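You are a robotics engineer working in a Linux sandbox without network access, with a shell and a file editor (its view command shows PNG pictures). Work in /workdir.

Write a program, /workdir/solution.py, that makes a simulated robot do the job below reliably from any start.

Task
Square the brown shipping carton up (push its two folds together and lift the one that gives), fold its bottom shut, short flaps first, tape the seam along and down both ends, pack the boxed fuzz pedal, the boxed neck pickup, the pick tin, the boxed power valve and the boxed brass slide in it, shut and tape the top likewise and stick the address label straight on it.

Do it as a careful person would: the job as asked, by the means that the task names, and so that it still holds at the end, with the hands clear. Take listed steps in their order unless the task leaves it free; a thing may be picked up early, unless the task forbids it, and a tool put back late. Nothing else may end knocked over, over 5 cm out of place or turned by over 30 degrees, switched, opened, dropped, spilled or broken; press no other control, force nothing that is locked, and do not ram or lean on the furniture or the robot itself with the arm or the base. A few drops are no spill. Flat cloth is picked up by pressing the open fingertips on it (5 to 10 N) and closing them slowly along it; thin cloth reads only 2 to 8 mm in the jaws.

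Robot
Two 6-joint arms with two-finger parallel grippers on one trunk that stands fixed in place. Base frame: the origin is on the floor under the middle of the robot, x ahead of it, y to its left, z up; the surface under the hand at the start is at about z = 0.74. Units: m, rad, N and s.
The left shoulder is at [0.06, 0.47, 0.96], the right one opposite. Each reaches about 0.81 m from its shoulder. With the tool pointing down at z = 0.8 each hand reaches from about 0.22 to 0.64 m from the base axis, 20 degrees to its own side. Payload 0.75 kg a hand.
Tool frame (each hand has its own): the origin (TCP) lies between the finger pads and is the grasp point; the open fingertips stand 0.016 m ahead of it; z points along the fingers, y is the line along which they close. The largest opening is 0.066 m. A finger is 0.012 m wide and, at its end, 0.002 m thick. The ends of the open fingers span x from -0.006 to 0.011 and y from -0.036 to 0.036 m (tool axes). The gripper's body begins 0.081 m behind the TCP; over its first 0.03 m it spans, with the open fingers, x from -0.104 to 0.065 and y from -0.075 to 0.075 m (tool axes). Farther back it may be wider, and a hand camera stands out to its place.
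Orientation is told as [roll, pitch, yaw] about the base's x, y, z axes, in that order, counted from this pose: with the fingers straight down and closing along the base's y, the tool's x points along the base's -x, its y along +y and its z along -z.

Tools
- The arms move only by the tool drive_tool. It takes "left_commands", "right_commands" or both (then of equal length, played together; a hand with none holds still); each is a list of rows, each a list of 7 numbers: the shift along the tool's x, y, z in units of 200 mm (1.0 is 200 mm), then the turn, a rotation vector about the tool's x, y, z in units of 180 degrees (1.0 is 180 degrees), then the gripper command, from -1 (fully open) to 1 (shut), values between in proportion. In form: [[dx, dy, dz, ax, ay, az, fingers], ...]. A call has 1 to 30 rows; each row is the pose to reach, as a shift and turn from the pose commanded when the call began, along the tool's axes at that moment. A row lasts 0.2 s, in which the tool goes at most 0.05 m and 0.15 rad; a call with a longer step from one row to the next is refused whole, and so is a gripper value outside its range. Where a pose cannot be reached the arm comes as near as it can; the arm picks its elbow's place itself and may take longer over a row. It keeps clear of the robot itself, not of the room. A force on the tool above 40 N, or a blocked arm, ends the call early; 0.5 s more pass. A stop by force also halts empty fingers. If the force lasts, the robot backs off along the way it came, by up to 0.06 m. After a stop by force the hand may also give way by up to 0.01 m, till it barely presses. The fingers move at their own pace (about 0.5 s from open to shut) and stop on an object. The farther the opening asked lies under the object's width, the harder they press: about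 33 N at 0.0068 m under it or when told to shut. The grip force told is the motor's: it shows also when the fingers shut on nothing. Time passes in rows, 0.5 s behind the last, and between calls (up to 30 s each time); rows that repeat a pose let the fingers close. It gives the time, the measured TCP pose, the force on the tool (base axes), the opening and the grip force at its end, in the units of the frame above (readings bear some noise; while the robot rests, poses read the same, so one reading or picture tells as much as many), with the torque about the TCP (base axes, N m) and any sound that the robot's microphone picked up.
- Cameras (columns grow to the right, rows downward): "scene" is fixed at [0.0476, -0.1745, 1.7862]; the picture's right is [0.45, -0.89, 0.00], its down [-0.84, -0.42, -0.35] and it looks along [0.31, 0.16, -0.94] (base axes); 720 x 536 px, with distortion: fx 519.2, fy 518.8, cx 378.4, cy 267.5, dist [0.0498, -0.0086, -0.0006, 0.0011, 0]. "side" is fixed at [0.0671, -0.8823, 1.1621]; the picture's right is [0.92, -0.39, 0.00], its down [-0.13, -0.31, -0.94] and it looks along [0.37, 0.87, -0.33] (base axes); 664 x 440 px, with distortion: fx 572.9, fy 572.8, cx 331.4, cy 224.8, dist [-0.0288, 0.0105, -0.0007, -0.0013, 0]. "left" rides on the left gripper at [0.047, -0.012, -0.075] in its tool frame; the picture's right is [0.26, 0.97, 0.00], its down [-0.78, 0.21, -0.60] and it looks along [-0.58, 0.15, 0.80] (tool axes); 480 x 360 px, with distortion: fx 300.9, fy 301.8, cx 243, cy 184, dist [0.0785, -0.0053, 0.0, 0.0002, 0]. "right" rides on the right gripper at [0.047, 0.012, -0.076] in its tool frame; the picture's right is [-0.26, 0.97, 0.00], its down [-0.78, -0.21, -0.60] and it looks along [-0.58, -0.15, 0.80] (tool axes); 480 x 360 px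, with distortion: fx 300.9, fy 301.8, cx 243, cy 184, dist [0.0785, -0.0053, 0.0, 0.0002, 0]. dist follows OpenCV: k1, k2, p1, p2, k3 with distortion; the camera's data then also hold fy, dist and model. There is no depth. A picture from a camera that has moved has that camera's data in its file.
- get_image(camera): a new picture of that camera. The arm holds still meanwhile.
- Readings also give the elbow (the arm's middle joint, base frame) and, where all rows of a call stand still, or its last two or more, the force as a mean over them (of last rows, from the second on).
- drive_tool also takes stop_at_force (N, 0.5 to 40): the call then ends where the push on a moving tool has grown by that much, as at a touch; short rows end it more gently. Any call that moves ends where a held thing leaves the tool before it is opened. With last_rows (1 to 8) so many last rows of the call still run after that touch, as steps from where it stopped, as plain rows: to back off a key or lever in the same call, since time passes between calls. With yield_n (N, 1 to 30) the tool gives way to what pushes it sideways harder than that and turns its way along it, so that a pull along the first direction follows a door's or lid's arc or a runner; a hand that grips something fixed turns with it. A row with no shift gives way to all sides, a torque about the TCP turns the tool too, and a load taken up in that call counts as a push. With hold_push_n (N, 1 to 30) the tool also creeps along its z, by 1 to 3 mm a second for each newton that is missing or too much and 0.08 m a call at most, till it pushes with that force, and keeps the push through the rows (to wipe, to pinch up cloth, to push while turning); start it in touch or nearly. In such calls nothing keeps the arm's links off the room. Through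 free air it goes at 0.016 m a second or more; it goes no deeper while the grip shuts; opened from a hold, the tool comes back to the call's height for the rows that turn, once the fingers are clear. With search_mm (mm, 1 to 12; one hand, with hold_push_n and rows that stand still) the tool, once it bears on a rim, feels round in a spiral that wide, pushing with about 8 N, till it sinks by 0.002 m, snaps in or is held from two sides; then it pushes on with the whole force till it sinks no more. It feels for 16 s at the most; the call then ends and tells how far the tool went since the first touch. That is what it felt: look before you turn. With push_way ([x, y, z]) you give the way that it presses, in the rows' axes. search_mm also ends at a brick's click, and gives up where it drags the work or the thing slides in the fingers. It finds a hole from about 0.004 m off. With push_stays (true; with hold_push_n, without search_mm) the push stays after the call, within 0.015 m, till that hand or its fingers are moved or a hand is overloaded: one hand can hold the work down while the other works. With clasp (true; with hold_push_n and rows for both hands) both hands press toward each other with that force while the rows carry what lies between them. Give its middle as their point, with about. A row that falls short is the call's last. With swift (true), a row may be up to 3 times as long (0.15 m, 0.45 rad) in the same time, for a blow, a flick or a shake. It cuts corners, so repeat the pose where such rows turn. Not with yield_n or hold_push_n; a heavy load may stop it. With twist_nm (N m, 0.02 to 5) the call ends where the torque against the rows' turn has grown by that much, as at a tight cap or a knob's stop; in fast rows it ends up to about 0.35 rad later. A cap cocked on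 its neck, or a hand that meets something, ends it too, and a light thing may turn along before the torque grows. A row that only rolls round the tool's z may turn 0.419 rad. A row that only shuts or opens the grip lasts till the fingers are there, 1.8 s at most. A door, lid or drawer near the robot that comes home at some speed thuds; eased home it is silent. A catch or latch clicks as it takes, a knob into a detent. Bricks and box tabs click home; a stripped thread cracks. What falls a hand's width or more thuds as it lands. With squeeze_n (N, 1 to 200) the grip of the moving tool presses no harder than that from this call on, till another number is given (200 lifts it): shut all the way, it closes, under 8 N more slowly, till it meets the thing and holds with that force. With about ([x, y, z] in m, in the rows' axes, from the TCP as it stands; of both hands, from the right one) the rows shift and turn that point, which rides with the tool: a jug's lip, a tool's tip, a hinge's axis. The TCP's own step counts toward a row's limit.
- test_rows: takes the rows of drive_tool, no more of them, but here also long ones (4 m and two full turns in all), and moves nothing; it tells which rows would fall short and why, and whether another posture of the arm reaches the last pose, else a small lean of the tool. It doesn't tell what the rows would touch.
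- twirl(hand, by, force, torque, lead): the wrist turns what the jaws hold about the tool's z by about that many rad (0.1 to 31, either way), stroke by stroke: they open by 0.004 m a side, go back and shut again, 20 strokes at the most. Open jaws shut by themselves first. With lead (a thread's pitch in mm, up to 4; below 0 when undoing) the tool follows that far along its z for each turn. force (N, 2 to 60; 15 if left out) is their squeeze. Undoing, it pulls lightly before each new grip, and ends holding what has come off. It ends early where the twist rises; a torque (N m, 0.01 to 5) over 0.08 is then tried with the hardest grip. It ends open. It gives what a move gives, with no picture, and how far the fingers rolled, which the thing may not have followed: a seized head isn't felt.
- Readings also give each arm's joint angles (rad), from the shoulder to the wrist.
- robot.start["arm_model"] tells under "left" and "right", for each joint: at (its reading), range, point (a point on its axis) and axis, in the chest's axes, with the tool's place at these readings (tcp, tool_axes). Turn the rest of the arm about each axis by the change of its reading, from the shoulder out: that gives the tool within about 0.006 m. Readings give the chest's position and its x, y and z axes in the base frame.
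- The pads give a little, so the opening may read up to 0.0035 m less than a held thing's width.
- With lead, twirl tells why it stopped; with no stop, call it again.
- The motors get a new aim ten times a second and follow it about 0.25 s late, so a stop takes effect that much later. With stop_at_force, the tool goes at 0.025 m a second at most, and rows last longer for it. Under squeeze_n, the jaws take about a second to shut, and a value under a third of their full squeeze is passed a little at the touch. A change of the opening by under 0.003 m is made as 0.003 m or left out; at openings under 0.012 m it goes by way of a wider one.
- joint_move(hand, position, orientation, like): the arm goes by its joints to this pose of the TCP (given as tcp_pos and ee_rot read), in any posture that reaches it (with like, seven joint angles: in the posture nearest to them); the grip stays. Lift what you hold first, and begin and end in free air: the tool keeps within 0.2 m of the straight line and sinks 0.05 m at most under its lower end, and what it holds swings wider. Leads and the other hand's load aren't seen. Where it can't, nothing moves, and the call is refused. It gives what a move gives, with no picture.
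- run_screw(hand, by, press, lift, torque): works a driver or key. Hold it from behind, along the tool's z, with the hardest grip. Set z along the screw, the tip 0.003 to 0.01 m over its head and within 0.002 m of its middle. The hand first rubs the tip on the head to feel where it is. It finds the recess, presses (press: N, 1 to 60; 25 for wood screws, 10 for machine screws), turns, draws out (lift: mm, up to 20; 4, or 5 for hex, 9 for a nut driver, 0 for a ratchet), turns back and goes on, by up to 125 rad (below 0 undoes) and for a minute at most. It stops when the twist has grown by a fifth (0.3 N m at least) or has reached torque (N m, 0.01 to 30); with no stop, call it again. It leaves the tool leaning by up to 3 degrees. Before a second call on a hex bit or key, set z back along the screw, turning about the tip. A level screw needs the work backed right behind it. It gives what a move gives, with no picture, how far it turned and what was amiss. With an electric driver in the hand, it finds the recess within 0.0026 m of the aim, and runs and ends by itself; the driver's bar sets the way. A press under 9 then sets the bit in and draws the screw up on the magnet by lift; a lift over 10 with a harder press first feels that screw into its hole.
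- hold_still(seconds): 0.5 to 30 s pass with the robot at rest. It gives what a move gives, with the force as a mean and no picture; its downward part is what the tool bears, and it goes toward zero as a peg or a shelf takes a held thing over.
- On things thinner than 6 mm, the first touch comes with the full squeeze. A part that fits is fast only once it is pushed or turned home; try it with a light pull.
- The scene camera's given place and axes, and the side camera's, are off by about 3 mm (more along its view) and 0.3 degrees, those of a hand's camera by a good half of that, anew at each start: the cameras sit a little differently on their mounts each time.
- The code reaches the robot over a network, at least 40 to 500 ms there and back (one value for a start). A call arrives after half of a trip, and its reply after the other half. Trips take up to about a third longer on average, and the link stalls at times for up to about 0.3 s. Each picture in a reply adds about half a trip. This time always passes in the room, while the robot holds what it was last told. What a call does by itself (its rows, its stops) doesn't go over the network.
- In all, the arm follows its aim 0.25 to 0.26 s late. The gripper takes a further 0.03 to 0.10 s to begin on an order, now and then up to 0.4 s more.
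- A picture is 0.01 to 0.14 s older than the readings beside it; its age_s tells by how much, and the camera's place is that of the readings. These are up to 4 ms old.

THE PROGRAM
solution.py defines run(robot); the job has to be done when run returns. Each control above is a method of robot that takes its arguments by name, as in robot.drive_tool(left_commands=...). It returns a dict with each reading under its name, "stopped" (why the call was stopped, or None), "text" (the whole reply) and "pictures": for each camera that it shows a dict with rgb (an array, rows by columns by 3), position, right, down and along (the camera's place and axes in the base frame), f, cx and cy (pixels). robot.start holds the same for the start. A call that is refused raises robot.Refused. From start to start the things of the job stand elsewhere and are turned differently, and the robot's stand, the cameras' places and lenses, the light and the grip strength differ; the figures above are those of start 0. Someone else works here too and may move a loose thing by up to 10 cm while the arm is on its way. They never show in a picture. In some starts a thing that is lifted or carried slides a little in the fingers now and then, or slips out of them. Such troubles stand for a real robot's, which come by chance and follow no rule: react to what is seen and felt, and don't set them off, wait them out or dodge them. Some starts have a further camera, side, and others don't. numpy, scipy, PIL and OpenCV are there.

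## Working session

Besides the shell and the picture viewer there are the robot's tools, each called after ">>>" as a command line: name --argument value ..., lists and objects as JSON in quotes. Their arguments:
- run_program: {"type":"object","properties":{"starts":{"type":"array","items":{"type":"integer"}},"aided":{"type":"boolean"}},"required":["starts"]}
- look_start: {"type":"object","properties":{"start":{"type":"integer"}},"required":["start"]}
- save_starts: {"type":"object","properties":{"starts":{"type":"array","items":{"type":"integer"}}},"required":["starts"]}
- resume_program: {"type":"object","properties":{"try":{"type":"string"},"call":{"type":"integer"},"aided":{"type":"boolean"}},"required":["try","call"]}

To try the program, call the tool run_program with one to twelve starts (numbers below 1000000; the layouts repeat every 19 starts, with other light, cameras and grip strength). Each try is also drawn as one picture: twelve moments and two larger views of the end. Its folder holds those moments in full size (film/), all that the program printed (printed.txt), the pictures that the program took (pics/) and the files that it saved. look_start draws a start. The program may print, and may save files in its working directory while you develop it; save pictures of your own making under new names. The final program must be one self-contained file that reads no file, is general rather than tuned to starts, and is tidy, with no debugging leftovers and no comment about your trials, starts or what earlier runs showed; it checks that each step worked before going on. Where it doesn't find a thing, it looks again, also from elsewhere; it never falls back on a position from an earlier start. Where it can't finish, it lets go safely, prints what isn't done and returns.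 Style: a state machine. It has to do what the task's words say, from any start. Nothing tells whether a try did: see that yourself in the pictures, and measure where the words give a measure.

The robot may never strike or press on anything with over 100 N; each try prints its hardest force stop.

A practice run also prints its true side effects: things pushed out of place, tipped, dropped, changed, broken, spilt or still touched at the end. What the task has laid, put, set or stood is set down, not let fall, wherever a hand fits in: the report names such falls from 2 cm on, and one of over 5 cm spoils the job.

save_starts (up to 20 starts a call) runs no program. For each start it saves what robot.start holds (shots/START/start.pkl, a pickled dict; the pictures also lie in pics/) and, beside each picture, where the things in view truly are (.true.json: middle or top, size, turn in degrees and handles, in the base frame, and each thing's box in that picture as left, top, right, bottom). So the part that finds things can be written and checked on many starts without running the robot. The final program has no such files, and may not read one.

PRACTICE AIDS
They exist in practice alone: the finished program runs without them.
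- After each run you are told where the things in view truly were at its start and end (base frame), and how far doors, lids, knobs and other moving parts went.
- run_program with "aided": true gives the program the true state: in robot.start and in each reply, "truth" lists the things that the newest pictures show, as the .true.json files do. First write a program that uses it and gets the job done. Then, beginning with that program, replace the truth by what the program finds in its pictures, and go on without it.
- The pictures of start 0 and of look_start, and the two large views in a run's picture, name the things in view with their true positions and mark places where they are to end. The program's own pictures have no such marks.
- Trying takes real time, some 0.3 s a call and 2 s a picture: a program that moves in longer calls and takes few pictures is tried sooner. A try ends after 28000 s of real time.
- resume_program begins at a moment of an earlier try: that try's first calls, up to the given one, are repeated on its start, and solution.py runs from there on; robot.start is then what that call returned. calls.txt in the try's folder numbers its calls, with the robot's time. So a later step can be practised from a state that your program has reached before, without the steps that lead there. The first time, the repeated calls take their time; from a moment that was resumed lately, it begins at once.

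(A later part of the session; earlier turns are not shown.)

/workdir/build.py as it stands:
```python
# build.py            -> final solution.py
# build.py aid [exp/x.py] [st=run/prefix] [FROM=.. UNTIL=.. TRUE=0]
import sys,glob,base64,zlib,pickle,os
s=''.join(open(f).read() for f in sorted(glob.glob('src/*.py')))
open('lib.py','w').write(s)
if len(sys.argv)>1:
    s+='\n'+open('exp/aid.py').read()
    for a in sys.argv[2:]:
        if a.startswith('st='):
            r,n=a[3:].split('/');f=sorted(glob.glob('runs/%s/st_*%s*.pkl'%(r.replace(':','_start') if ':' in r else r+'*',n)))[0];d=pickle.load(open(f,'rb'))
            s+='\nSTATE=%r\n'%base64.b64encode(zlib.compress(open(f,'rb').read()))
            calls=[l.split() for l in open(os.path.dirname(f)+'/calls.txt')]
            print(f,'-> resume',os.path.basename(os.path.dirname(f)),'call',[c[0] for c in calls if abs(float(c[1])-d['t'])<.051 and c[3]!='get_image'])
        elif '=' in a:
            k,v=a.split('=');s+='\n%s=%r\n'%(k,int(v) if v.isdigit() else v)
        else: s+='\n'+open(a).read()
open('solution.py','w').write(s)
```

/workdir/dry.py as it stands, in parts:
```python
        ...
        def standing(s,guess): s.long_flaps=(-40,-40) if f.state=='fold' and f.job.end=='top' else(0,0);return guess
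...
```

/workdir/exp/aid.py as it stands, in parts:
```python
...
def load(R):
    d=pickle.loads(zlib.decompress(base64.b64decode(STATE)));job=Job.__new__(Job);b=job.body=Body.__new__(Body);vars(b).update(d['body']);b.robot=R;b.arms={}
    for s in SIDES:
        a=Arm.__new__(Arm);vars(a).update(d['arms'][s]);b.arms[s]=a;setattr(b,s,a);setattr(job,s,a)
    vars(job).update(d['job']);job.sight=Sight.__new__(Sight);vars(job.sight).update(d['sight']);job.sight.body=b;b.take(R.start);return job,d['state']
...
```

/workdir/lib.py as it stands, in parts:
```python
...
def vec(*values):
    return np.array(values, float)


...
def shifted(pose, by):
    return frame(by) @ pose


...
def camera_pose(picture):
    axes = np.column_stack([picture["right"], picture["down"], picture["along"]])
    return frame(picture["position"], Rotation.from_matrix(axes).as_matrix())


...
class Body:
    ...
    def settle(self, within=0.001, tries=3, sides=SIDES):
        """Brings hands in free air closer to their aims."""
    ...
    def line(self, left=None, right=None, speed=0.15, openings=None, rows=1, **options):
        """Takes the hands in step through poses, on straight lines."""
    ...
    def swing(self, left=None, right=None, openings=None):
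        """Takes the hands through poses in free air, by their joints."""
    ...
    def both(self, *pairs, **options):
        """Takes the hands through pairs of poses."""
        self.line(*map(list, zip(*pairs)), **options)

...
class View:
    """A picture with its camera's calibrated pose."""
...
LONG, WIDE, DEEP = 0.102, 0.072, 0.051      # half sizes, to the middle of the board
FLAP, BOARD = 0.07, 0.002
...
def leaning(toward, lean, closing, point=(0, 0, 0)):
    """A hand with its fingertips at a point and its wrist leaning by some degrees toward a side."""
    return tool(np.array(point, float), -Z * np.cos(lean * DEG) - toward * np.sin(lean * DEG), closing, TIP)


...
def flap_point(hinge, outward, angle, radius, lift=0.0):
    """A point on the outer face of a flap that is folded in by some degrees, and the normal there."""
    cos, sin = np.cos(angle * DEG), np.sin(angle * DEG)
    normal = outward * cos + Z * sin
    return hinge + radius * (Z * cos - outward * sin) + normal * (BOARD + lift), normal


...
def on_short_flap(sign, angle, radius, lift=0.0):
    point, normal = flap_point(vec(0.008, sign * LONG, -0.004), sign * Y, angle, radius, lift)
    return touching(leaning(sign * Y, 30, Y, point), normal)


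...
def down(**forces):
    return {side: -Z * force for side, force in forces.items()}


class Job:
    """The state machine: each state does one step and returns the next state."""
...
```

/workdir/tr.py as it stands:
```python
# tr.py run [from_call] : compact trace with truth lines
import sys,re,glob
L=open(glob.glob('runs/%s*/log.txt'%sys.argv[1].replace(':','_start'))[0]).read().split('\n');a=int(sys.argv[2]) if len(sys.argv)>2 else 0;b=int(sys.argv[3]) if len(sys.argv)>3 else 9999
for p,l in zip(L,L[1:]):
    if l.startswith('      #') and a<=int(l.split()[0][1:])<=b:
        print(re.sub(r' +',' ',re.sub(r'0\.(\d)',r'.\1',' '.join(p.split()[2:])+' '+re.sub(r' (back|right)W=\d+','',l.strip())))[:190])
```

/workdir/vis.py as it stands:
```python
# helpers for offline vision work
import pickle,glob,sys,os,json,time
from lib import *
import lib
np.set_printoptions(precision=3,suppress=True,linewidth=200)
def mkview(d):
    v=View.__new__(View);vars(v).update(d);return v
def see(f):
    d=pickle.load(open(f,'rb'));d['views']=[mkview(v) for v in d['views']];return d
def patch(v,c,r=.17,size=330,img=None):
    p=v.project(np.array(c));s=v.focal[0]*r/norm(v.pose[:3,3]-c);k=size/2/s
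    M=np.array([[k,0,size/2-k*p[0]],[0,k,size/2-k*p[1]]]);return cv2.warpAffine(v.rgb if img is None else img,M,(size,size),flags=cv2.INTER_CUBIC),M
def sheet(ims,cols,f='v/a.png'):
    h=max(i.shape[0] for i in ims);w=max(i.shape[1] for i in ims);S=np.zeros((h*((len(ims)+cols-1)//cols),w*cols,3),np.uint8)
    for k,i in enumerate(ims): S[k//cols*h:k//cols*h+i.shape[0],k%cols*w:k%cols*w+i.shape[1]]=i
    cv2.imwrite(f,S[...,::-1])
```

```bash
cd /workdir; cat dry.py; ls runs | tail -30; ls runs/069*/ runs/069*/pics | head -120
```

```text
# dry.py [starts...] : run solution.py (aid build) against an ideal kinematic robot and report clearances
import pickle,sys,io,contextlib,traceback,os,collections
import numpy as np
from scipy.spatial.transform import Rotation
os.environ['DRY']='1';src=open('solution.py').read().replace('trail = rubbing *','trail = 0 *');LAY=pickle.load(open('layouts.pkl','rb'));os.chdir('v')
LIM=float(os.environ.get('LIM',.006))
def boxpts(x,y,z,n=(3,3,2)): return np.array(np.meshgrid(*[np.linspace(*r,k) for r,k in zip((x,y,z),n)])).reshape(3,-1).T
def hand(g):
    P={}
    P['finger']=np.array([(sx*w,s*(g/2+t*k),-b) for b,w,t in((-.016,.006,.002),(-.003,.0095,.006),(.01,.013,.01),(.035,.021,.02),(.05,.025,.023),(.078,.025,.023)) for s in(1,-1) for sx in(1,0,-1) for k in(0,1)])
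    P['rail']=boxpts((-.017,.017),(-.075,.075),(-.1,-.078),(2,11,2))
    P['d405']=boxpts((-.115,-.05),(-.03,.03),(-.135,-.095),(4,3,2));P['cam']=boxpts((.045,.065),(-.025,.025),(-.095,-.072),(2,3,2))
    P['wrist']=boxpts((-.035,.035),(-.035,.035),(-.23,-.1),(2,2,5));return P
def sdbox(p,c,h):
    d=np.abs(p-c)-h;return np.linalg.norm(np.maximum(d,0),axis=1)+np.minimum(d.max(1),0)
def sdcyl(p,c,r,h):
    d=np.c_[np.linalg.norm(p[:,:2]-c[:2],axis=1)-r,np.abs(p[:,2]-c[2])-h];return np.linalg.norm(np.maximum(d,0),axis=1)+np.minimum(d.max(1),0)
A=np.array;SEEN=set()
def one(start):
    ns={};exec(compile(src,'solution.py','exec'),ns);F=ns['flat_frame'];ap=ns['apply'];inv=ns['inv'];DEG=ns['DEG']
    st=pickle.load(open('../shots/%s/start.pkl'%start,'rb'));L=LAY[int(start)]
    T=A(L['order tray']['centre'][:2]) if 'order tray' in L else A(L['address label']['centre'][:2])+(.068,.722)
    g=L.get('red tape gun');G=F(*g['centre'][:2],.769,g['yaw']*DEG) if g else F(T[0]+.01,T[1]-.57,.769,4*DEG)
    goods={n:F(T[0]+x,T[1]+y,.744+ns['GOODS'][n][2],w*DEG) for n,x,y,w in(('pedal',.085,.035,-88),('pickup',.002,.04,-93),('tin',-.08,.05,-85),('valve',.065,-.063,1),('slide',-.065,-.052,-4))}
    card=F(T[0]+.275,T[1]-.26,.74,9.5*DEG)@ns['frame'](axes=ns['rot'](A([0,12*DEG,0])))
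    gunpts=np.r_[[(.038+.054*np.cos(a),.011+.054*np.sin(a),z) for a in np.arange(0,6.28,.4) for z in(-.028,.028)],[(.1415+.011*np.cos(a),-.049+.011*np.sin(a),z) for a in np.arange(0,6.28,.8) for z in(-.026,.026)],boxpts((-.153,-.025),(-.029,-.007),(-.012,.012),(5,2,2))]
    def gunsd(p):
        p=ap(inv(G),p);return np.minimum.reduce([sdcyl(p,A([.038,.011,0]),.054,.029),sdcyl(p,A([.1415,-.049,0]),.012,.028),sdbox(p,A([-.089,-.018,0]),A([.064,.011,.012])),sdbox(p,A([.06,-.025,0]),A([.075,.02,.029]))])
    obst={'table':lambda p:sdbox(p,A([T[0]+.31,0,.64]),A([.5,2,.1])),'platform':lambda p:sdbox(p,A([-.12,0,.745]),A([.3,.8,.1])),'tray':lambda p:sdbox(p,A([*T,.746]),A([.135,.11,.006])),
          'feeder':lambda p:sdbox(p,A([T[0]-.03,T[1]-.722,.777]),A([.059,.06,.0375])),'card':lambda p:sdbox(ap(inv(card),p),A([.01,0,.2]),A([.01,.22,.2]))}
    worst={}
    class Dry:
        long_flaps=(0,0)
        def __init__(s,b): pass
        def tray(s,*a): return F(*T,.74,0)
        def flat(s,guess):
            c=L.get('brown shipping carton');return guess if guess is not None else F(*c['centre'][:2],.74,(c['yaw']+90)*DEG)@ns['frame']((0,-.07,0)) if c else F(T[0],T[1]-.33,.74,.2)
        def lying(s,guess): return guess,(79 if f.state=='stand_up' else 90)*DEG
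        def standing(s,guess): s.long_flaps=(-40,-40) if f.state=='fold' and f.job.end=='top' else(0,0);return guess
        def gun(s,*a): return G
        def good(s,n,*a): return goods[n]
        def held_label(s,g): return g
        def held_gun(s,g): return g
        def label(s,*a): return F(T[0]-.068,T[1]-.722,.815,0)
    ns['TrueSight']=Dry;ns['calibrate']=lambda b,v:{'left':999,'right':999,'scene':999};ns['TRUE']=1;ns['STIFFNESS']*=1000
    class Fake:
        Refused=ValueError
        def __init__(s):
            s.arms={k:ns['Arm'](st,k) for k in ns['SIDES']};s.t=0;s.g={k:.066 for k in s.arms};s.calls=0;s.state=''
            if ns.get('STATE'):
                import zlib,base64;d=pickle.loads(zlib.decompress(base64.b64decode(ns['STATE'])))['arms']
                for k,a in s.arms.items(): a.q=d[k]['q'];s.g[k]=d[k]['opening'];a.offset=d[k]['offset']
            s.start={**st,**s.reply()}
        def reply(s):
            r={'stopped':None,'time_s':round(s.t,1),'text':'','heard':'rip snap'}
            for k,a in s.arms.items():
                P=a.forward(a.q);r[k+'_tcp_pos']=P[:3,3];r[k+'_ee_rot']=Rotation.from_matrix(P[:3,:3]@np.diag([-1.,1,-1])).as_euler('xyz')
                r[k+'_joint angles']=np.insert(a.q,2,0);r[k+'_ft_force']=np.zeros(3);r[k+'_finger_gap']=s.g[k];r[k+'_grasp_force']=0;r[k+'_ft_torque']=np.zeros(3)
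            return r
        def note(s,key,d):
            fr=[x for x in traceback.extract_stack() if x.filename=='solution.py' and x.name not in('f','play','line','both','swing','settle','fingers','move','roll','lay')][-1]
            key=(s.state+('T' if s.job.end=='top' else ''),)+key
            if d<worst.get(key,(9,))[0]: worst[key]=(d,fr.lineno)
        def check(s):
            job=s.job;H={k:{n:ap(a.forward(a.q+a.offset),p) for n,p in hand(s.g[k]).items()} for k,a in s.arms.items()};O=dict(obst)
            held=job.right.weight>3
            if held: H['right']['gun']=ap(s.arms['right'].forward(s.arms['right'].q+s.arms['right'].offset)@inv(ns['GUN_GRIP']),gunpts)
            else: O['gun']=gunsd
            for n in job.to_pack: O[n]=lambda p,n=n:sdbox(ap(inv(goods[n]),p),A([0,0,-ns['GOODS'][n][2]/2]),A(ns['GOODS'][n])/2)
            if job.carton is not None and job.carton[2,3]>.8 and s.state in('fold','tape','turn_to_tape','turn_back','label'):
                C=job.carton;O['carton']=lambda p:sdbox(ap(inv(C),p),A([0,0,-.1]),A([.074,.104,.1]))
            for k in H:
                for n,p in H[k].items():
                    for o,sd in O.items():
                        if n=='finger' and(o in('table','carton') or o=='gun' and s.state=='tape' or s.state=='pack' and o in('tray',job.to_pack[0])) or n=='gun' and o=='table': continue
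                        d=sd(p).min()
                        if d<LIM-.004*(o=='carton')-.005*(o=='carton' and n=='gun')-.004*(o=='tray' and n=='finger'): s.note((k[0],n,o),d)
            a,b=(np.vstack(list(H[k].values())) for k in H)
            if np.linalg.norm(a.mean(0)-b.mean(0))<.4:
                d=np.linalg.norm(a[:,None]-b[None],axis=2).min()
                if d<LIM+.012: s.note(('hands',),d-.012)
        def drive_tool(s,left_commands=None,right_commands=None,**o):
            s.calls+=1;P={k:a.forward(a.q) for k,a in s.arms.items()};rows={k:r for k,r in(('left',left_commands),('right',right_commands)) if r};n=len(list(rows.values())[0])
            for i in range(n):
                for k in rows:
                    a=s.arms[k];r=rows[k][i];q,e=a.solve(P[k]@ns['frame'](A(r[:3])*.2,ns['rot'](A(r[3:6])*np.pi)),a.q);j=abs(q-a.q).max();a.q=q;s.g[k]=(1-r[6])*.033
                    if s.state=='pack' and k=='left' and r[6]==1: s.g[k]=ns['GOODS'][s.job.to_pack[0]][1]
                    if k=='right' and s.state=='tape' and r[6]==1: s.g[k]=.022
                    if abs(q[4])<.3 and not any(x.name=='swing' for x in traceback.extract_stack()): s.note((k[0],'q4'),abs(q[4])/DEG/1e3)
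                    sl=a.slack(q+a.offset)
                    if sl<.02 and s.state!='survey': s.note((k[0],'slack',str((q/DEG).round().astype(int)[2:]) if 0 else ''),sl)
                s.check()
            s.t+=n*.2+.7;return s.reply()
        def get_image(s,camera): return {'pictures':{camera:st['pictures'].get(camera,st['pictures']['scene'])},'truth':[]}
        def test_rows(s,**k): return {'text':''}
        def hold_still(s,seconds): return s.reply()
    f=Fake()
    try:
        with contextlib.redirect_stdout(io.StringIO()): ns['run'](f)
        print('start',start,T,'dry ok: %.0f s, %d calls'%(f.t,f.calls))
    except Exception:
        print('start',start,T,f.state,''.join([l for l in traceback.format_exc().splitlines(True) if '^^' not in l and '~~' not in l][-7:]),{k:(a.q*57.3).round() for k,a in f.arms.items()})
    by=collections.defaultdict(list)
    for k,(d,l) in worst.items(): by[k[0]].append('%s %.0f@%d'%('-'.join(k[1:]),d*1e3,l));SEEN.add(l)
    for k,v in by.items(): print('   ',k,'; '.join(v))
for s in sys.argv[1:] or['11']: one(s)
if os.environ.get('SRC','1')=='1':
    for l in sorted(SEEN): print(l,src.split('\n')[l-1].strip()[:90])
046_start11
047_start11
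048_start11
049_start11
050_start11
051_start11
052_start11
053_start11
054_start11
055_start11
056_start11
057_start11
058_start11
059_start11
060_start11
061_start11
062_start11
062_start6
062_start8
063_start6
064_start6
065_start6
066_start6
067_start0
067_start13
067_start2
067_start4
067_start8
068_start4
069_start2
runs/069_start2/:
calls.txt
film
film.png
log.txt
pics
printed.txt
see_01342_standing.pkl
solution.py
st_01252_fold.pkl

runs/069_start2/pics:
120_scene.json
120_scene.png
121_left.json
121_left.png
122_right.json
122_right.png
125_scene.json
125_scene.png
126_side.json
126_side.png
131_scene.json
131_scene.png
132_side.json
132_side.png
134_scene.json
134_scene.png
135_side.json
135_side.png
137_scene.json
137_scene.png
138_side.json
138_side.png
140_scene.json
140_scene.png
141_side.json
141_side.png
143_scene.json
143_scene.png
144_side.json
144_side.png
146_scene.json
146_scene.png
147_side.json
147_side.png
149_scene.json
149_scene.png
150_side.json
150_side.png
152_scene.json
152_scene.png
153_side.json
153_side.png
158_scene.json
158_scene.png
159_side.json
159_side.png
161_scene.json
161_scene.png
162_side.json
162_side.png
164_scene.json
164_scene.png
165_side.json
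165_side.png
167_scene.json
167_scene.png
168_side.json
168_side.png
170_scene.json
170_scene.png
171_side.json
171_side.png
173_scene.json
173_scene.png
174_side.json
174_side.png
176_scene.json
176_scene.png
177_side.json
177_side.png
179_scene.json
179_scene.png
180_side.json
180_side.png
```

```bash
cd /workdir; python3 tr.py 069; python3 - <<'E'
from vis import *
import cv2
ims=[]
for n in (152,161,164,167,170):
    for c,k in (('scene',0),('side',1)):
        f='runs/069_start2/pics/%03d_%s'%(n+k,c)
        j=json.load(open(f+'.json'));rgb=cv2.imread(f+'.png')[...,::-1]
        j['rgb']=rgb
        v=View.__new__(View);v.rgb=np.ascontiguousarray(rgb);v.focal=vec(j['f'],j.get('fy',j['f']));v.centre=vec(j['cx'],j['cy']);v.dist=np.array(j['dist']);v.pose=camera_pose(j);v.camera=c
        ims.append(patch(v,vec(.38,0,.93),.17,340)[0])
sheet(ims[0::2]+ims[1::2],5)
E
```

```text
fold:862 | l[.375 .102 .963] e[ 0 0 -2] F[-4 4 -1] g.0000 | r[ .379 -.171 .966] e[-2 -1 1] F[ 1 -1 2] g.0000 #9 leftW=87 | [.298, -.032, .861] -89.0 90
fold:864 | l[.377 .026 .896] e[ 0 -5 3] F[ 1 -4 5] g.0000 | r[ .377 -.096 .894] e[-2 4 1] F[1 2 5] g.0000 #15 backB=-1 frontB=-1 leftB=106 leftW=87 rightB=110 | [.294, -.036, .861] -89.0 90
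fold:866 | l[.375 .038 .957] e[-2 -1 0] F[ 2 -1 -2] g.0000 | r[ .379 -.096 .898] e[ 0 0 -3] F[2 0 0] g.0000 #18 backB=-1 frontB=-1 leftB=53 leftW=87 rightB=103 | [.296, -.036, .861] -89.0 90
fold:870 | l[.296 .033 .963] e[0 1 0] F[-2 4 -1] g.0300 #21 backB=-1 frontB=-1 leftB=53 leftW=87 rightB=102 | [.296, -.036, .861] -89.0 90
fold:875 | l[.296 .03 .912] e[-1 -2 1] F[ 1 -1 7] g.0301 #24 backB=-1 frontB=-1 leftB=84 leftW=87 rightB=101 | [.296, -.036, .861] -89.0 90
fold:876 | l[.295 .031 .913] e[-1 -1 2] F[-5 5 6] g.0144 #27 backB=-1 frontB=14 leftB=89 leftW=87 rightB=100 | [.294, -.035, .861] -88.0 90
fold:878 | l[.297 .031 .912] e[ 1 -1 0] F[-3 3 5] g.0034 #30 backB=-1 frontB=20 leftB=85 leftW=89 rightB=100 | [.295, -.036, .861] -89.0 90
fold:879 | l[.298 .031 .911] e[ 2 -1 -1] F[-4 3 5] g.0034 #33 backB=-1 frontB=45 leftB=87 leftW=89 rightB=99 | [.295, -.036, .861] -9.0 90
fold:881 | r[ .347 -.086 .991] e[ 0 -1 -2] F[-3 -3 -1] g.0280 #36 backB=-1 frontB=45 leftB=88 leftW=88 rightB=85 | [.295, -.036, .861] -9.0 90
fold:884 | r[ .348 -.085 .962] e[0 0 1] F[-1 0 2] g.0280 #42 backB=-1 frontB=45 leftB=88 leftW=88 rightB=85 | [.295, -.036, .861] -9.0 90
fold:885 | r[ .347 -.085 .952] e[-2 0 -5] F[-1 0 3] g.0141 #45 backB=-1 frontB=47 leftB=88 leftW=88 rightB=85 | [.295, -.036, .861] -9.0 90
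fold:886 | l[.296 .031 .917] e[ 4 -1 1] F[ 6 -6 -2] g.0202 #48 backB=-1 frontB=43 leftB=88 leftW=88 rightB=84 | [.299, -.036, .861] -89.0 90
fold:887 | l[.349 .084 .959] e[-1 -1 -2] F[-4 2 -1] g.0197 #51 backB=-1 frontB=24 leftB=87 leftW=88 rightB=78 | [.334, .011, .875] -96.0 90
fold:888 | r[ .365 -.08 .935] e[ 0 5 18] F[-4 -5 26] g.0162 #54 backB=-1 frontB=24 leftB=87 leftW=88 rightB=78 | [.346, .013, .873] -91.0 89
fold:891 | l[.351 .074 .998] e[17 65 43] F[ 6 -3 4] g.0130 stopped in row 5 (right hand): the held thing left the tool; the commanded pose is now the measured one #57 backB=-1 frontB=8 leftB
fold:891 | l[.386 .049 .988] e[52 39 33] F[ 7 18 26] g.0242 #60 backB=-8 frontB=-23 frontT=-12 leftB=53 leftW=98 rightB=57 rightT=2 | [.382, -.005, .888] -91.0 93
```

View /workdir/v/a.png

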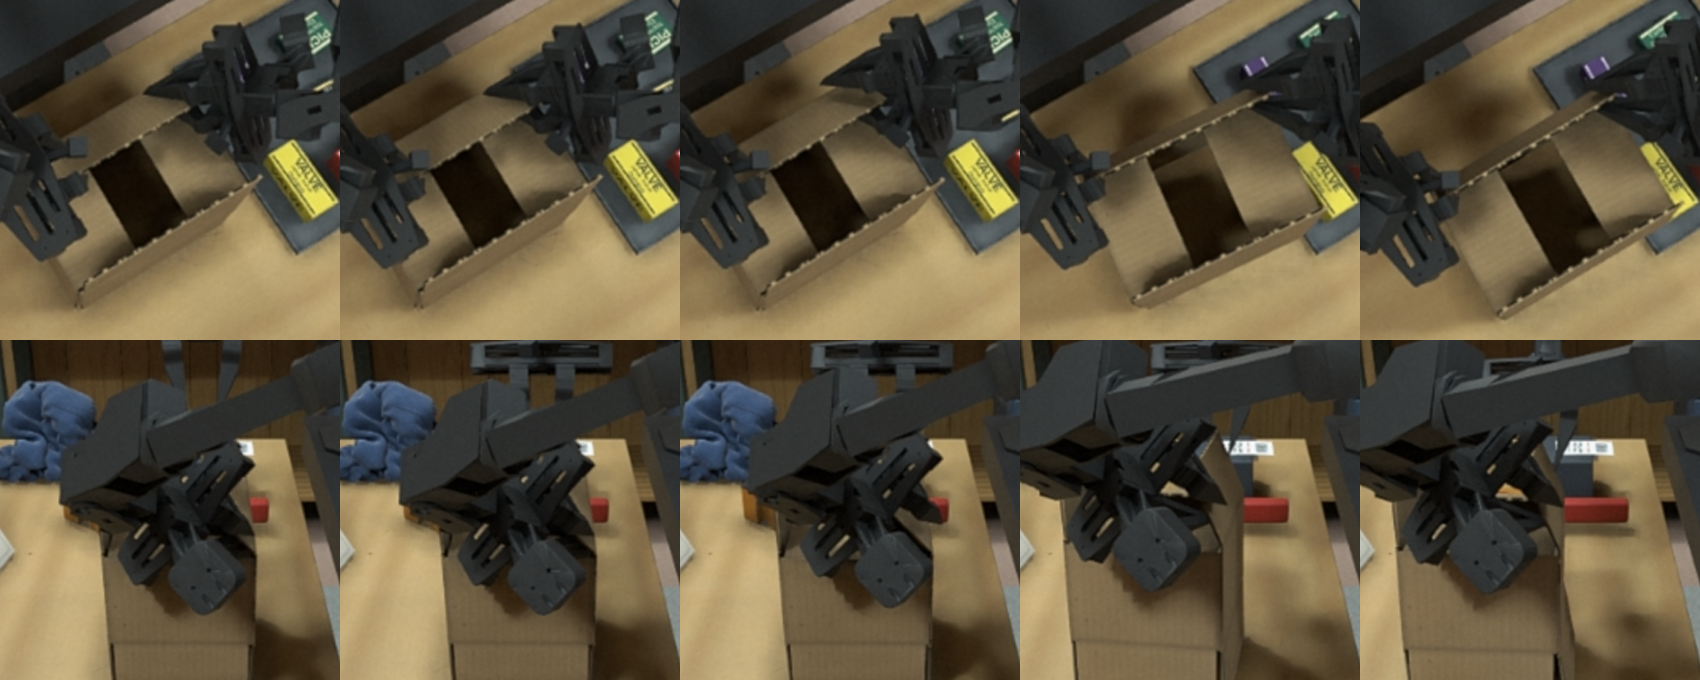

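```bash
cd /workdir; python3 - <<'E'
from vis import *
d=see(glob.glob('runs/069_start2/see_*')[0])
for k,o in d['truth'].items():
    if k.startswith('c'): print(k,{a:b for a,b in o.items() if a not in('name','box')})
E
ls exp; cat runs/037*/printed.txt | cut -c1-200 | head -40
```

```text
c {'centre': [0.298, -0.032, 0.861], 'size': [0.2, 0.101, 0.004], 'yaw': -89.0, 'tilt': 90, 'foot_top_z': [0.811, 0.912]}
c inside {'top': [0.369, -0.031, 0.906], 'size': [0.188, 0.128], 'yaw': -89.0}
c left bottom flap {'centre': [0.368, 0.067, 0.944], 'handles': [[0.39, 0.066, 0.971]], 'moves': 'turns', 'axis': [1.0, -0.04, 0.0], 'pivot': [0.368, 0.067, 0.908], 'now': 0.0, 'shut_open': [90.0, 0.0]}
c right bottom flap {'centre': [0.371, -0.137, 0.944], 'handles': [[0.349, -0.136, 0.971]], 'moves': 'turns', 'axis': [-1.0, 0.04, 0.0], 'pivot': [0.371, -0.137, 0.908], 'now': -0.0, 'shut_open': [90.0, 0.0]}
c front bottom flap {'centre': [0.298, -0.032, 0.948], 'handles': [[0.297, 0.0, 0.975]], 'moves': 'turns', 'axis': [-0.02, 1.0, 0.0], 'pivot': [0.298, -0.032, 0.912], 'now': 0.1, 'shut_open': [90.0, 0.0]}
c left wall {'centre': [0.368, 0.067, 0.861], 'moves': 'turns', 'axis': [0.0, 0.0, 1.0], 'pivot': [0.438, 0.062, 0.861], 'now': 86.8, 'shut_open': [90.0, 0.0]}
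c right wall {'centre': [0.371, -0.137, 0.861], 'moves': 'turns', 'axis': [0.0, 0.0, 1.0], 'pivot': [0.301, -0.132, 0.861], 'now': 86.8, 'shut_open': [90.0, 0.0]}
c back bottom flap {'centre': [0.441, -0.038, 0.948], 'handles': [[0.442, -0.07, 0.975]], 'moves': 'turns', 'axis': [0.02, -1.0, 0.0], 'pivot': [0.441, -0.038, 0.912], 'now': 0.0, 'shut_open': [90.0, 0.0]}
c back wall {'centre': [0.441, -0.038, 0.861], 'moves': 'turns', 'axis': [0.0, 0.0, 1.0], 'pivot': [0.441, -0.138, 0.861], 'now': 93.2, 'shut_open': [90.0, 0.0]}
c left top flap {'centre': [0.368, 0.067, 0.779], 'handles': [[0.368, 0.067, 0.752]], 'moves': 'turns', 'axis': [-1.0, 0.04, 0.0], 'pivot': [0.368, 0.067, 0.815], 'now': 0.0, 'shut_open': [90.0, 0.0]}
aid.py
cal.py
dbg.py
f1.py
f2.py
fric.py
g1.py
g2.py
g3.py
g4.py
k.py
kp.py
l1.py
m1.py
m2.py
mu.py
o1.py
p.py
s1.py
s2.py
s3.py
s4.py
s4b.py
sq.py
sq2.py
t1.py
t10.py
t11.py
t12.py
t13.py
t2.py
t3.py
t4.py
t5.py
t6.py
t7.py
t8.py
t9.py
u1.py
u2.py
u3.py
u4.py
u5.py
[[-0.454 -0.89  -0.047  0.332]
 [-0.677  0.31   0.668 -0.178]
 [-0.579  0.335 -0.743  0.981]
 [ 0.     0.     0.     1.   ]]
(0, 15, 30) t 68.6   | l tip [0.357 0.018 0.952] F [-2.6  8.8  0.2] | r tip [ 0.336 -0.147  0.964] F [-2.4 -8.2  0.5]
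     backW=94 leftB=20 leftW=86 rightB=19 rightW=86 | ([0.312, -0.069, 0.861], -86.0, 90)
(45, 60, 75) t 69.9   | l tip [ 0.36 -0.01  0.93] F [-3.4  8.8  4.8] | r tip [ 0.337 -0.121  0.941] F [ 1.5 -4.7  6.6]
     backB=-1 backW=94 frontB=-1 leftB=65 leftW=86 rightB=64 rightW=86 | ([0.313, -0.069, 0.861], -86.0, 90)
(90, 98) t 71.0   | l tip [ 0.36  -0.015  0.913] F [1.3 2.4 5.9] | r tip [ 0.334 -0.113  0.923] F [ 2.4 -0.4  5.4]
     backB=-2 backW=93 frontB=-2 leftB=91 leftW=87 rightB=94 rightW=87 | ([0.312, -0.069, 0.861], -86.0, 90)
slid t 73.7   | l tip [ 0.403 -0.021  0.918] F [-6.8  4.   2.3] | r tip [ 0.325 -0.112  0.911] F [-0.4  1.2  4.4]
     backB=-2 backW=87 frontB=-1 leftB=84 leftW=93 rightB=107 rightW=93 | ([0.337, -0.069, 0.861], -98.0, 90)
swap t 75.0   | l tip [ 0.406 -0.017  0.897] F [ 0.1 -3.4  5.8] | r tip [ 0.33  -0.106  0.927] F [-0.2  0.4 -1.3]
     backB=-2 backW=88 frontB=-1 leftB=116 leftW=92 rightB=90 rightW=92 | ([0.338, -0.069, 0.861], -98.0, 90)
-0.01 t 76.2   | l tip [ 0.406 -0.016  0.896] F [ 0.2 -1.   5.3] | r tip [ 0.352 -0.102  0.929] F [-4.6 -3.2  1. ]
     backB=-2 backW=93 frontB=-1 leftB=116 leftW=87 rightB=91 rightW=87 | ([0.346, -0.068, 0.861], -93.0, 90)
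0.015 t 77.3   | l tip [ 0.406 -0.016  0.893] F [ 0.8 -1.5  4.2] | r tip [ 0.373 -0.1    0.929] F [-6.  -1.4  1.7]
     backB=-2 backW=93 frontB=-1 leftB=116 leftW=87 rightB=91 rightW=87 | ([0.36, -0.068, 0.861], -85.0, 90)
0.03 t 79.0   | l tip [ 0.406 -0.015  0.893] F [ 0.4 -1.5  3.9] | r tip [ 0.381 -0.104  0.923] F [-4.9 -0.9  2.2]
     backB=-1 backW=93 frontB=-1 leftB=115 leftW=87 rightB=90 rightW=87 | ([0.37, -0.067, 0.861], -82.0, 90)
0.04 t 80.7   | l tip [ 0.406 -0.015  0.892] F [-0.5 -1.8  3.2] | r tip [ 0.391 -0.113  0.918] F [-2.5 -0.2  2.4]
     backB=-1 backW=93 frontB=-1 leftB=115 leftW=87 rightB=88 rightW=87 | ([0.376, -0.066, 0.861], -80.0, 90)
A held t 83.5   | l tip [ 0.404 -0.017  0.892] F [-0.9 -3.1  4.5] | r tip [ 0.359 -0.137  0.916] F [4.5 3.4 2.8]
     backB=-1 backW=91 leftB=128 leftW=89 rightB=79 rightW=89 | ([0.358, -0.083, 0.861], -87.0, 90)
STATE t3a t 83.5
behind t 86.0   | l tip [0.47  0.01  0.958] F [-6.5  5.1 -1.6] | r tip [ 0.359 -0.137  0.915] F [2.9 3.9 3. ]
     backB=-1 backW=93 frontT=4 leftB=88 leftW=87 rightB=75 rightW=87 | ([0.358, -0.084, 0.861], -87.0, 89)
B40 t 87.5   | l tip [0.425 0.011 0.955] F [ 4.7 -4.4  0.9] | r tip [ 0.359 -0.138  0.915] F [3.2 2.8 3.1]
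     backB=-1 backW=93 frontT=4 leftB=88 leftW=87 rightB=75 rightW=87 | ([0.357, -0.084, 0.861], -87.0, 89)
B90 t 89.8   | l tip [0.408 0.01  0.911] F [ 1.9 -0.9  5.9] | r tip [ 0.358 -0.138  0.915] F [3.5 4.1 2.3]
     backB=-1 backW=93 leftB=88 leftW=87 rightB=75 rightW=87 | ([0.357, -0.084, 0.861], -86.0, 90)
STATE t3 t 89.8
 t 89.8   | l tip [0.408 0.01  0.911] F [ 1.9 -0.9  5.9] | r tip [ 0.358 -0.138  0.915] F [3.5 4.1 2.3]
     backB=-1 backW=93 leftB=88 leftW=87 rightB=75 rightW=87 | ([0.356, -0.084, 0.861], -86.0, 90)
```

```bash
cd /workdir; cat > exp/v1.py <<'E'
def crease(self):
    body, stand = self.body, self.standing()
    def short_flaps(angle, radius, lift=0.0):
        return [stand @ on_short_flap(sign, angle, radius, lift) for sign in (1, -1)]
    body.swing(*(shifted(hand, Z * 0.05) for hand in short_flaps(0, 0.055, 0.08)), openings=dict(left=0, right=0))
    body.both(short_flaps(0, 0.055, 0.03), free=True)
    body.settle()
    body.both(*(short_flaps(angle, 0.055 - angle / 8000) for angle in np.linspace(0, 120, 9)), speed=0.08, pushes=down(left=3, right=3))
    body.both(short_flaps(90,.045,.002),short_flaps(60,.05,.02),speed=.12)
    def ends(angle,lift=0,r=.04,sign=1):
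        p,n=flap_point(vec(0.0,sign*LONG,-0.006),sign*Y,angle,r,lift)
        o=LONG+BOARD+.002-sign*p[1]-.002*abs(n[1])
        return stand@leaning(sign*Y,0,Y,(0,sign*(LONG+BOARD+.002-o/2),p[2])),o
    body.line(right=shifted(self.right.aim,Z*.06-Y*.12),free=True)
    h,o=ends(60,.0);body.line(left=shifted(h,Z*.025),openings=dict(left=o),free=True)
    body.settle()
    for As in ((65,80,95,110),(120,130),(140,),(150,),(160,),(170,)):
        body.line(left=[ends(a)[0] for a in As],openings=dict(left=[ends(a)[1] for a in As]),speed=.05,rows=4,pushes=down(left=3 if As[0]<135 else 1),squeeze_n=20)
    body.line(left=ends(170)[0],openings=dict(left=[0]),rows=5)
    for As in ((150,130),(110,90),(70,60)):
        body.line(left=[ends(a)[0] for a in As],openings=dict(left=[ends(a)[1] for a in As]),speed=.05,rows=4)
    body.line(left=shifted(self.left.aim,Z*.08))
Job.crease=crease
E
python3 build.py aid exp/v1.py st=067:2/fold FROM=crease VERB=crease; python3 dry.py 2
```

```text
runs/067_start2/st_01252_fold.pkl -> resume 067_start2 call ['96']
start 2 [0.38  0.222] crease   File "solution.py", line 1213, in run
    try: state=state()
  File "solution.py", line 1241, in crease
    body.line(left=shifted(self.left.aim,Z*.08))
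  File "solution.py", line 334, in line
    raise Trouble(f"the {side} hand cannot reach along its way")
Trouble: the left hand cannot reach along its way
 {'left': array([52., 36., 58.,  2., 87., 53.]), 'right': array([ 23.,  -0., 101.,  29.,  71.,  15.])}
```

```bash
cd /workdir; sed -i 's/body.line(left=shifted(self.left.aim,Z\*.08))/body.line(left=shifted(self.left.aim,Z*.04+Y*.04))/' exp/v1.py; python3 build.py aid exp/v1.py st=067:2/fold FROM=crease VERB=crease; python3 dry.py 2
```

```text
runs/067_start2/st_01252_fold.pkl -> resume 067_start2 call ['96']
start 2 [0.38  0.222] dry ok: 37 s, 19 calls
```

>>> resume_program --try "067_start2" --call 96 --aided true

```text
start 2: the program ran to its end; ended at 176 s after 68 calls; force stops 0; side effects: none; picture: runs/070_start2/film.png
truly, at the start (base frame, m): brown shipping carton middle [0.337, -0.022, 0.742], turned -77.0 degrees; boxed fuzz pedal middle [0.465, 0.257, 0.768], turned -88.0 degrees; brown shipping carton inside top [0.294, -0.033, 0.813], turned -77.0 degrees; boxed neck pickup middle [0.382, 0.262, 0.759], turned -93.0 degrees; pick tin middle [0.3, 0.272, 0.754], turned -85.0 degrees; boxed power valve middle [0.445, 0.159, 0.762], turned 1.0 degrees; boxed brass slide middle [0.315, 0.17, 0.759], turned -4.0 degrees; address label middle [0.312, -0.5, 0.815], turned -90.0 degrees; order tray middle [0.38, 0.222, 0.746], turned -90.0 degrees; brown shipping carton left top flap middle [0.41, 0.026, 0.748], turned to 0.0 degrees (shut 90.0, open 0.0); brown shipping carton left wall middle [0.33, 0.007, 0.748], turned to 2.0 degrees (shut 90.0, open 0.0); brown shipping carton front top flap middle [0.421, -0.002, 0.742], turned to 0.0 degrees (shut 90.0, open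 0.0); patch plug middle [0.498, 0.366, 0.75], turned -90.0 degrees; brown shipping carton left bottom flap middle [0.25, -0.012, 0.748], turned to 0.0 degrees (shut 90.0, open 0.0); brown shipping carton front bottom flap middle [0.253, -0.042, 0.742], turned to 0.0 degrees (shut 90.0, open 0.0); patch plug middle [0.498, 0.406, 0.75], turned -90.0 degrees
truly, at the end (base frame, m): brown shipping carton middle [0.301, -0.035, 0.861], turned -86.0 degrees; boxed fuzz pedal middle [0.465, 0.257, 0.768], turned -88.0 degrees; brown shipping carton inside top [0.373, -0.03, 0.906], turned -86.0 degrees; boxed neck pickup middle [0.382, 0.262, 0.759], turned -93.0 degrees; pick tin middle [0.3, 0.272, 0.754], turned -85.0 degrees; boxed power valve middle [0.445, 0.159, 0.762], turned 1.0 degrees; boxed brass slide middle [0.315, 0.17, 0.759], turned -4.0 degrees; address label middle [0.312, -0.5, 0.815], turned -90.0 degrees; brown shipping carton left bottom flap middle [0.367, 0.04, 0.886], turned to 128.5 degrees (shut 90.0, open 0.0); brown shipping carton left wall middle [0.367, 0.068, 0.861], turned to 86.5 degrees (shut 90.0, open 0.0); brown shipping carton front bottom flap middle [0.301, -0.035, 0.948], turned to -1.1 degrees (shut 90.0, open 0.0); brown shipping carton back bottom flap middle [0.446, -0.033, 0.948], turned to -1.4 degrees (shut 90.0, open 0.0); brown shipping carton right bottom flap middle [0.38, -0.107, 0.929], turned to 54.7 degrees (shut 90.0, open 0.0); brown shipping carton back wall middle [0.445, -0.033, 0.861], turned to 93.5 degrees (shut 90.0, open 0.0); brown shipping carton right wall middle [0.38, -0.136, 0.861], turned to 86.5 degrees (shut 90.0, open 0.0); brown shipping carton left top flap middle [0.367, 0.068, 0.779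], turned to 0.0 degrees (shut 90.0, open 0.0)
truly, parts that move: brown shipping carton left top flap turns from 90 (shut) to 0 (open) degrees: 0 at the start, 0 to 0 on the way, 0 at the end; brown shipping carton left wall turns from 90 (shut) to 0 (open) degrees: 2 at the start, 2 to 87.2 on the way, 86.5 at the end; brown shipping carton front top flap turns from 90 (shut) to 0 (open) degrees: 0 at the start, 0 to 1.4 on the way, 0.7 at the end; brown shipping carton left bottom flap turns from 90 (shut) to 0 (open) degrees: 0 at the start, 0 to 172 on the way, 128.5 at the end; brown shipping carton front bottom flap turns from 90 (shut) to 0 (open) degrees: 0 at the start, -1.1 to 0.1 on the way, -1.1 at the end; brown shipping carton right bottom flap turns from 90 (shut) to 0 (open) degrees: -0 at the start, -0 to 108.9 on the way, 54.7 at the end; brown shipping carton right wall turns from 90 (shut) to 0 (open) degrees: 86.8 at the start, 86.5 to 87.2 on the way, 86.5 at the end; brown shipping carton back bottom flap turns from 90 (shut) to 0 (open) degrees: 0 at the start, -1.5 to 0 on the way, -1.4 at the end
```

```bash
cd /workdir; python3 tr.py 070
```

```text
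crease:1225 | l[.375 .102 .963] e[-1 0 -2] F[-4 4 -1] g.0000 | r[ .379 -.171 .966] e[-1 0 1] F[ 1 -1 2] g.0000 #9 leftW=87 | [.298, -.032, .861] -89.0 90
crease:1227 | l[.376 .026 .897] e[ 0 -5 4] F[ 1 -4 5] g.0000 | r[ .379 -.095 .894] e[-1 5 1] F[0 3 5] g.0000 #15 backB=-2 frontB=-1 leftB=104 leftW=87 rightB=109 | [.295, -.036, .861] -89.0 
crease:1228 | l[.376 .036 .953] e[-1 1 -1] F[ 0 0 -3] g.0000 | r[ .379 -.105 .954] e[ 0 -1 0] F[ 0 0 -3] g.0000 #18 backB=-2 frontB=-1 leftB=52 leftW=87 rightB=55 | [.296, -.036, .861] -89.0
crease:1233 | r[ .38 -.223 1.014] e[0 1 0] F[5 2 1] g.0000 #21 backB=-2 frontB=-1 leftB=52 leftW=87 rightB=55 | [.296, -.036, .861] -89.0 90
crease:1234 | l[.369 .052 .956] e[ 1 -1 1] F[-5 7 -2] g.0370 #24 backB=-2 frontB=-1 leftB=52 leftW=87 rightB=55 | [.296, -.036, .861] -89.0 90
crease:1237 | l[.369 .049 .898] e[ 0 -1 1] F[ 1 -2 6] g.0428 #29 backB=-2 frontB=-1 frontT=1 leftB=101 leftW=87 rightB=55 | [.296, -.036, .861] -89.0 90
crease:1237 | l[.369 .052 .886] e[ 1 -1 2] F[ 3 -5 4] g.0344 #32 backB=-2 frontB=-1 frontT=1 leftB=124 leftW=87 rightB=55 | [.297, -.036, .861] -89.0 90
crease:1237 | l[.369 .054 .885] e[ 0 -2 6] F[ 5 -7 4] g.0308 #35 backB=-2 frontB=-1 frontT=1 leftB=126 leftW=87 rightB=55 | [.298, -.036, .862] -88.0 90
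crease:1237 | l[.369 .056 .883] e[ 1 -3 9] F[ 1 -2 2] g.0238 stopped in row 4 (left hand): the held thing left the tool; the commanded pose is now the measured one #38 backB=-2 frontB=-1 fro
crease:1237 | l[.369 .057 .879] e[ 1 -2 5] F[ 1 -1 6] g.0238 #41 backB=-2 frontB=-1 frontT=1 leftB=142 leftW=86 rightB=55 | [.299, -.037, .862] -88.0 90
crease:1237 | l[.369 .059 .876] e[ 1 -3 5] F[ 4 -8 4] g.0179 #44 backB=-2 frontB=-1 frontT=1 leftB=153 leftW=86 rightB=55 | [.3, -.038, .862] -87.0 90
crease:1237 | l[.369 .063 .874] e[ 1 -3 5] F[0 0 0] g.0111 stopped in row 4 (left hand): the held thing left the tool; the commanded pose is now the measured one #47 backB=-2 frontB=-1 front
crease:1237 | l[.369 .064 .869] e[ 1 -2 0] F[ 0 -1 0] g.0108 stopped in row 1 (left hand): the held thing left the tool; the commanded pose is now the measured one #50 backB=-2 frontB=-1 fro
crease:1237 | l[.368 .065 .869] e[ 0 -1 0] F[ 3 -4 3] g.0109 #53 backB=-2 frontB=-1 frontT=1 leftB=168 leftW=86 rightB=55 | [.301, -.036, .862] -86.0 90
crease:1238 | l[.367 .066 .869] e[-1 0 0] F[ 1 -1 3] g.0071 #56 backB=-1 frontB=-1 frontT=1 leftB=172 leftW=86 rightB=55 | [.301, -.037, .861] -86.0 90
crease:1240 | l[.369 .055 .881] e[ 1 2 -2] F[-4 7 -1] g.0349 #59 backB=-1 frontB=-1 frontT=1 leftB=129 leftW=86 rightB=55 | [.301, -.035, .861] -86.0 90
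crease:1240 | l[.368 .05 .906] e[ 0 1 -4] F[ 0 0 -3] g.0445 #62 backB=-1 frontB=-1 frontT=1 leftB=128 leftW=86 rightB=55 | [.301, -.035, .861] -86.0 90
crease:1240 | l[.368 .054 .926] e[ 0 1 -4] F[ 1 -1 -3] g.0365 #65 backB=-1 frontB=-1 leftB=128 leftW=86 rightB=55 | [.301, -.035, .861] -86.0 90
crease:1241 | l[.369 .094 .967] e[ 0 1 -3] F[ 4 -6 0] g.0365 #68 backB=-1 frontB=-1 leftB=128 leftW=86 rightB=55 | [.301, -.035, .861] -86.0 90
```

```bash
cd /workdir; for r in 067_start2 067_start4 067_start8 067_start13; do grep "square:" runs/$r/log.txt | sed -n 4p | cut -c1-200; grep "centre:" runs/$r/log.txt | sed -n 3p| cut -c1-200; grep agreed runs/$r/log.txt; done; grep "fold:" runs/067_start8/log.txt | cut -c1-200 | sed -n 8,40p
```

```text
 57   68.0 square:758 | [0.33  0.097 0.758] F[-2.  3.  3.] g0.0000 | [ 0.33  -0.273  0.756] F[-5. -3.  8.] g0.0000  
 38   43.0 centre:736 | [0.327 0.025 0.768] F[-1.  2.  6.] g0.0000 | [ 0.372 -0.209  0.768] F[-4. -3.  9.] g0.0000  
agreed {'left': 2510, 'right': 1687, 'scene': 563} [ 0.162  0.483  0.433 -1.95  -0.646 -0.957] [ 0.494  0.668 -0.165  0.365 -1.895 -0.944]
 57   74.0 square:758 | [0.406 0.206 0.758] F[-6.  5.  8.] g0.0000 | [ 0.404 -0.167  0.758] F[-5. -6. 10.] g0.0000  
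 38   47.6 centre:736 | [0.489 0.132 0.768] F[-6.  4. 11.] g0.0000 | [ 0.511 -0.112  0.77 ] F[-10.  -9.  15.] g0.0000  
agreed {'left': 2118, 'right': 1794, 'scene': 554} [ 1.191  0.256 -0.186 -3.048  0.443 -1.405] [ 0.501  0.132  0.013 -1.926  1.506 -1.35 ]
 57   67.2 square:758 | [0.356 0.3   0.756] F[-7.  4. 11.] g0.0000 | [ 0.345 -0.079  0.752] F[-5. -6.  6.] g0.0000  
 38   42.2 centre:736 | [0.387 0.208 0.766] F[-5.  5. 12.] g0.0000 | [ 0.46  -0.024  0.762] F[-5. -5. 11.] g0.0000  
agreed {'left': 1749, 'right': 1333, 'scene': 525} [ 0.024  0.123  0.071 -1.94   0.455 -0.582] [-0.196  0.285 -0.529  2.08  -1.484  1.546]
 48   64.7 square:758 | [0.352 0.103 0.753] F[-2.  4.  6.] g0.0000 | [ 0.343 -0.272  0.757] F[-5. -7. 15.] g0.0000  
 38   49.2 centre:736 | [0.432 0.04  0.761] F[-7.  7. 12.] g0.0000 | [ 0.449 -0.206  0.77 ] F[-10. -10.  20.] g0.0000  
agreed {'left': 2077, 'right': 1627, 'scene': 606} [-0.922 -0.01  -0.465  2.103  0.77  -1.572] [ 1.183  0.109 -0.359 -2.856 -0.42  -0.483]
109  145.6 fold:870 | [0.286 0.107 0.979] F[-3.  4.  0.] g0.0299  
110  146.3 fold:872 | [0.287 0.107 0.98 ] F[-2.  3.  0.] g0.0299  
111  147.1 fold:872 | [0.286 0.107 0.98 ] F[ 1. -3. -0.] g0.0299  
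112  148.7 fold:875 | [0.287 0.106 0.927] F[ 0. -1.  5.] g0.0299  
113  150.6 fold:876 | [0.293 0.104 0.929] F[-4.  3.  4.] g0.0133  
114  152.2 fold:878 | [0.294 0.104 0.928] F[-2.  1.  3.] g0.0046  
115  153.9 fold:879 | [0.301 0.105 0.926] F[-3.  2.  4.] g0.0048  
116  157.9 fold:881 | [ 0.344 -0.028  0.999] F[-4. -5. -0.] g0.0281  
117  158.7 fold:883 | [ 0.347 -0.027  1.001] F[-4. -5. -2.] g0.0281  
118  159.5 fold:883 | [ 0.348 -0.027  1.003] F[5. 5. 0.] g0.0281  
119  160.5 fold:883 | [ 0.345 -0.026  1.002] F[5. 5. 1.] g0.0281  
120  161.8 fold:884 | [ 0.346 -0.025  0.971] F[1. 0. 3.] g0.0281  
121  163.7 fold:885 | [ 0.347 -0.027  0.959] F[-1. -0.  2.] g0.0140  
122  165.1 fold:886 | [0.299 0.104 0.932] F[ 6. -4.  0.] g0.0196  
123  167.2 fold:887 | [0.347 0.163 0.974] F[-1.  0. -2.] g0.0196  
124  168.6 fold:888 | [ 0.363 -0.024  0.922] F[1. 1. 9.] g0.0147  
125  172.7 fold:891 | [0.325 0.083 0.972] F[ 4. -4. -0.] g0.0000  
126  173.5 fold:893 | [0.324 0.084 0.973] F[ 4. -5.  0.] g0.0000  
127  174.9 fold:894 | [0.323 0.086 0.933] F[-2.  6. 16.] g0.0000  
128  176.8 fold:895 | [ 0.44  -0.019  1.009] F[-7. -5. -2.] g0.0497  
129  177.6 fold:897 | [ 0.439 -0.015  1.011] F[8. 7. 1.] g0.0497  
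130  178.3 fold:897 | [ 0.438 -0.015  1.011] F[ 5.  5. -0.] g0.0497  
131  179.1 fold:897 | [ 0.438 -0.018  1.012] F[8. 7. 1.] g0.0497  
132  180.5 fold:898 | [ 0.44  -0.018  0.981] F[-2. -2.  0.] g0.0497  
133  181.5 fold:899 | [ 0.439 -0.018  0.98 ] F[-3. -2. -1.] g0.0276  
134  182.8 fold:901 | [ 0.406 -0.024  0.981] F[11.  5.  3.] g0.0283  
135  184.1 fold:901 | [ 0.381 -0.024  0.962] F[8. 3. 6.] g0.0281  
136  185.2 fold:901 | [ 0.369 -0.025  0.926] F[1. 0. 7.] g0.0276  
137  188.1 fold:902 | [0.312 0.183 1.033] F[ 3. -4.  1.] g0.0000 | [ 0.401 -0.113  1.032] F[5. 4. 1.] g0.0276  
```

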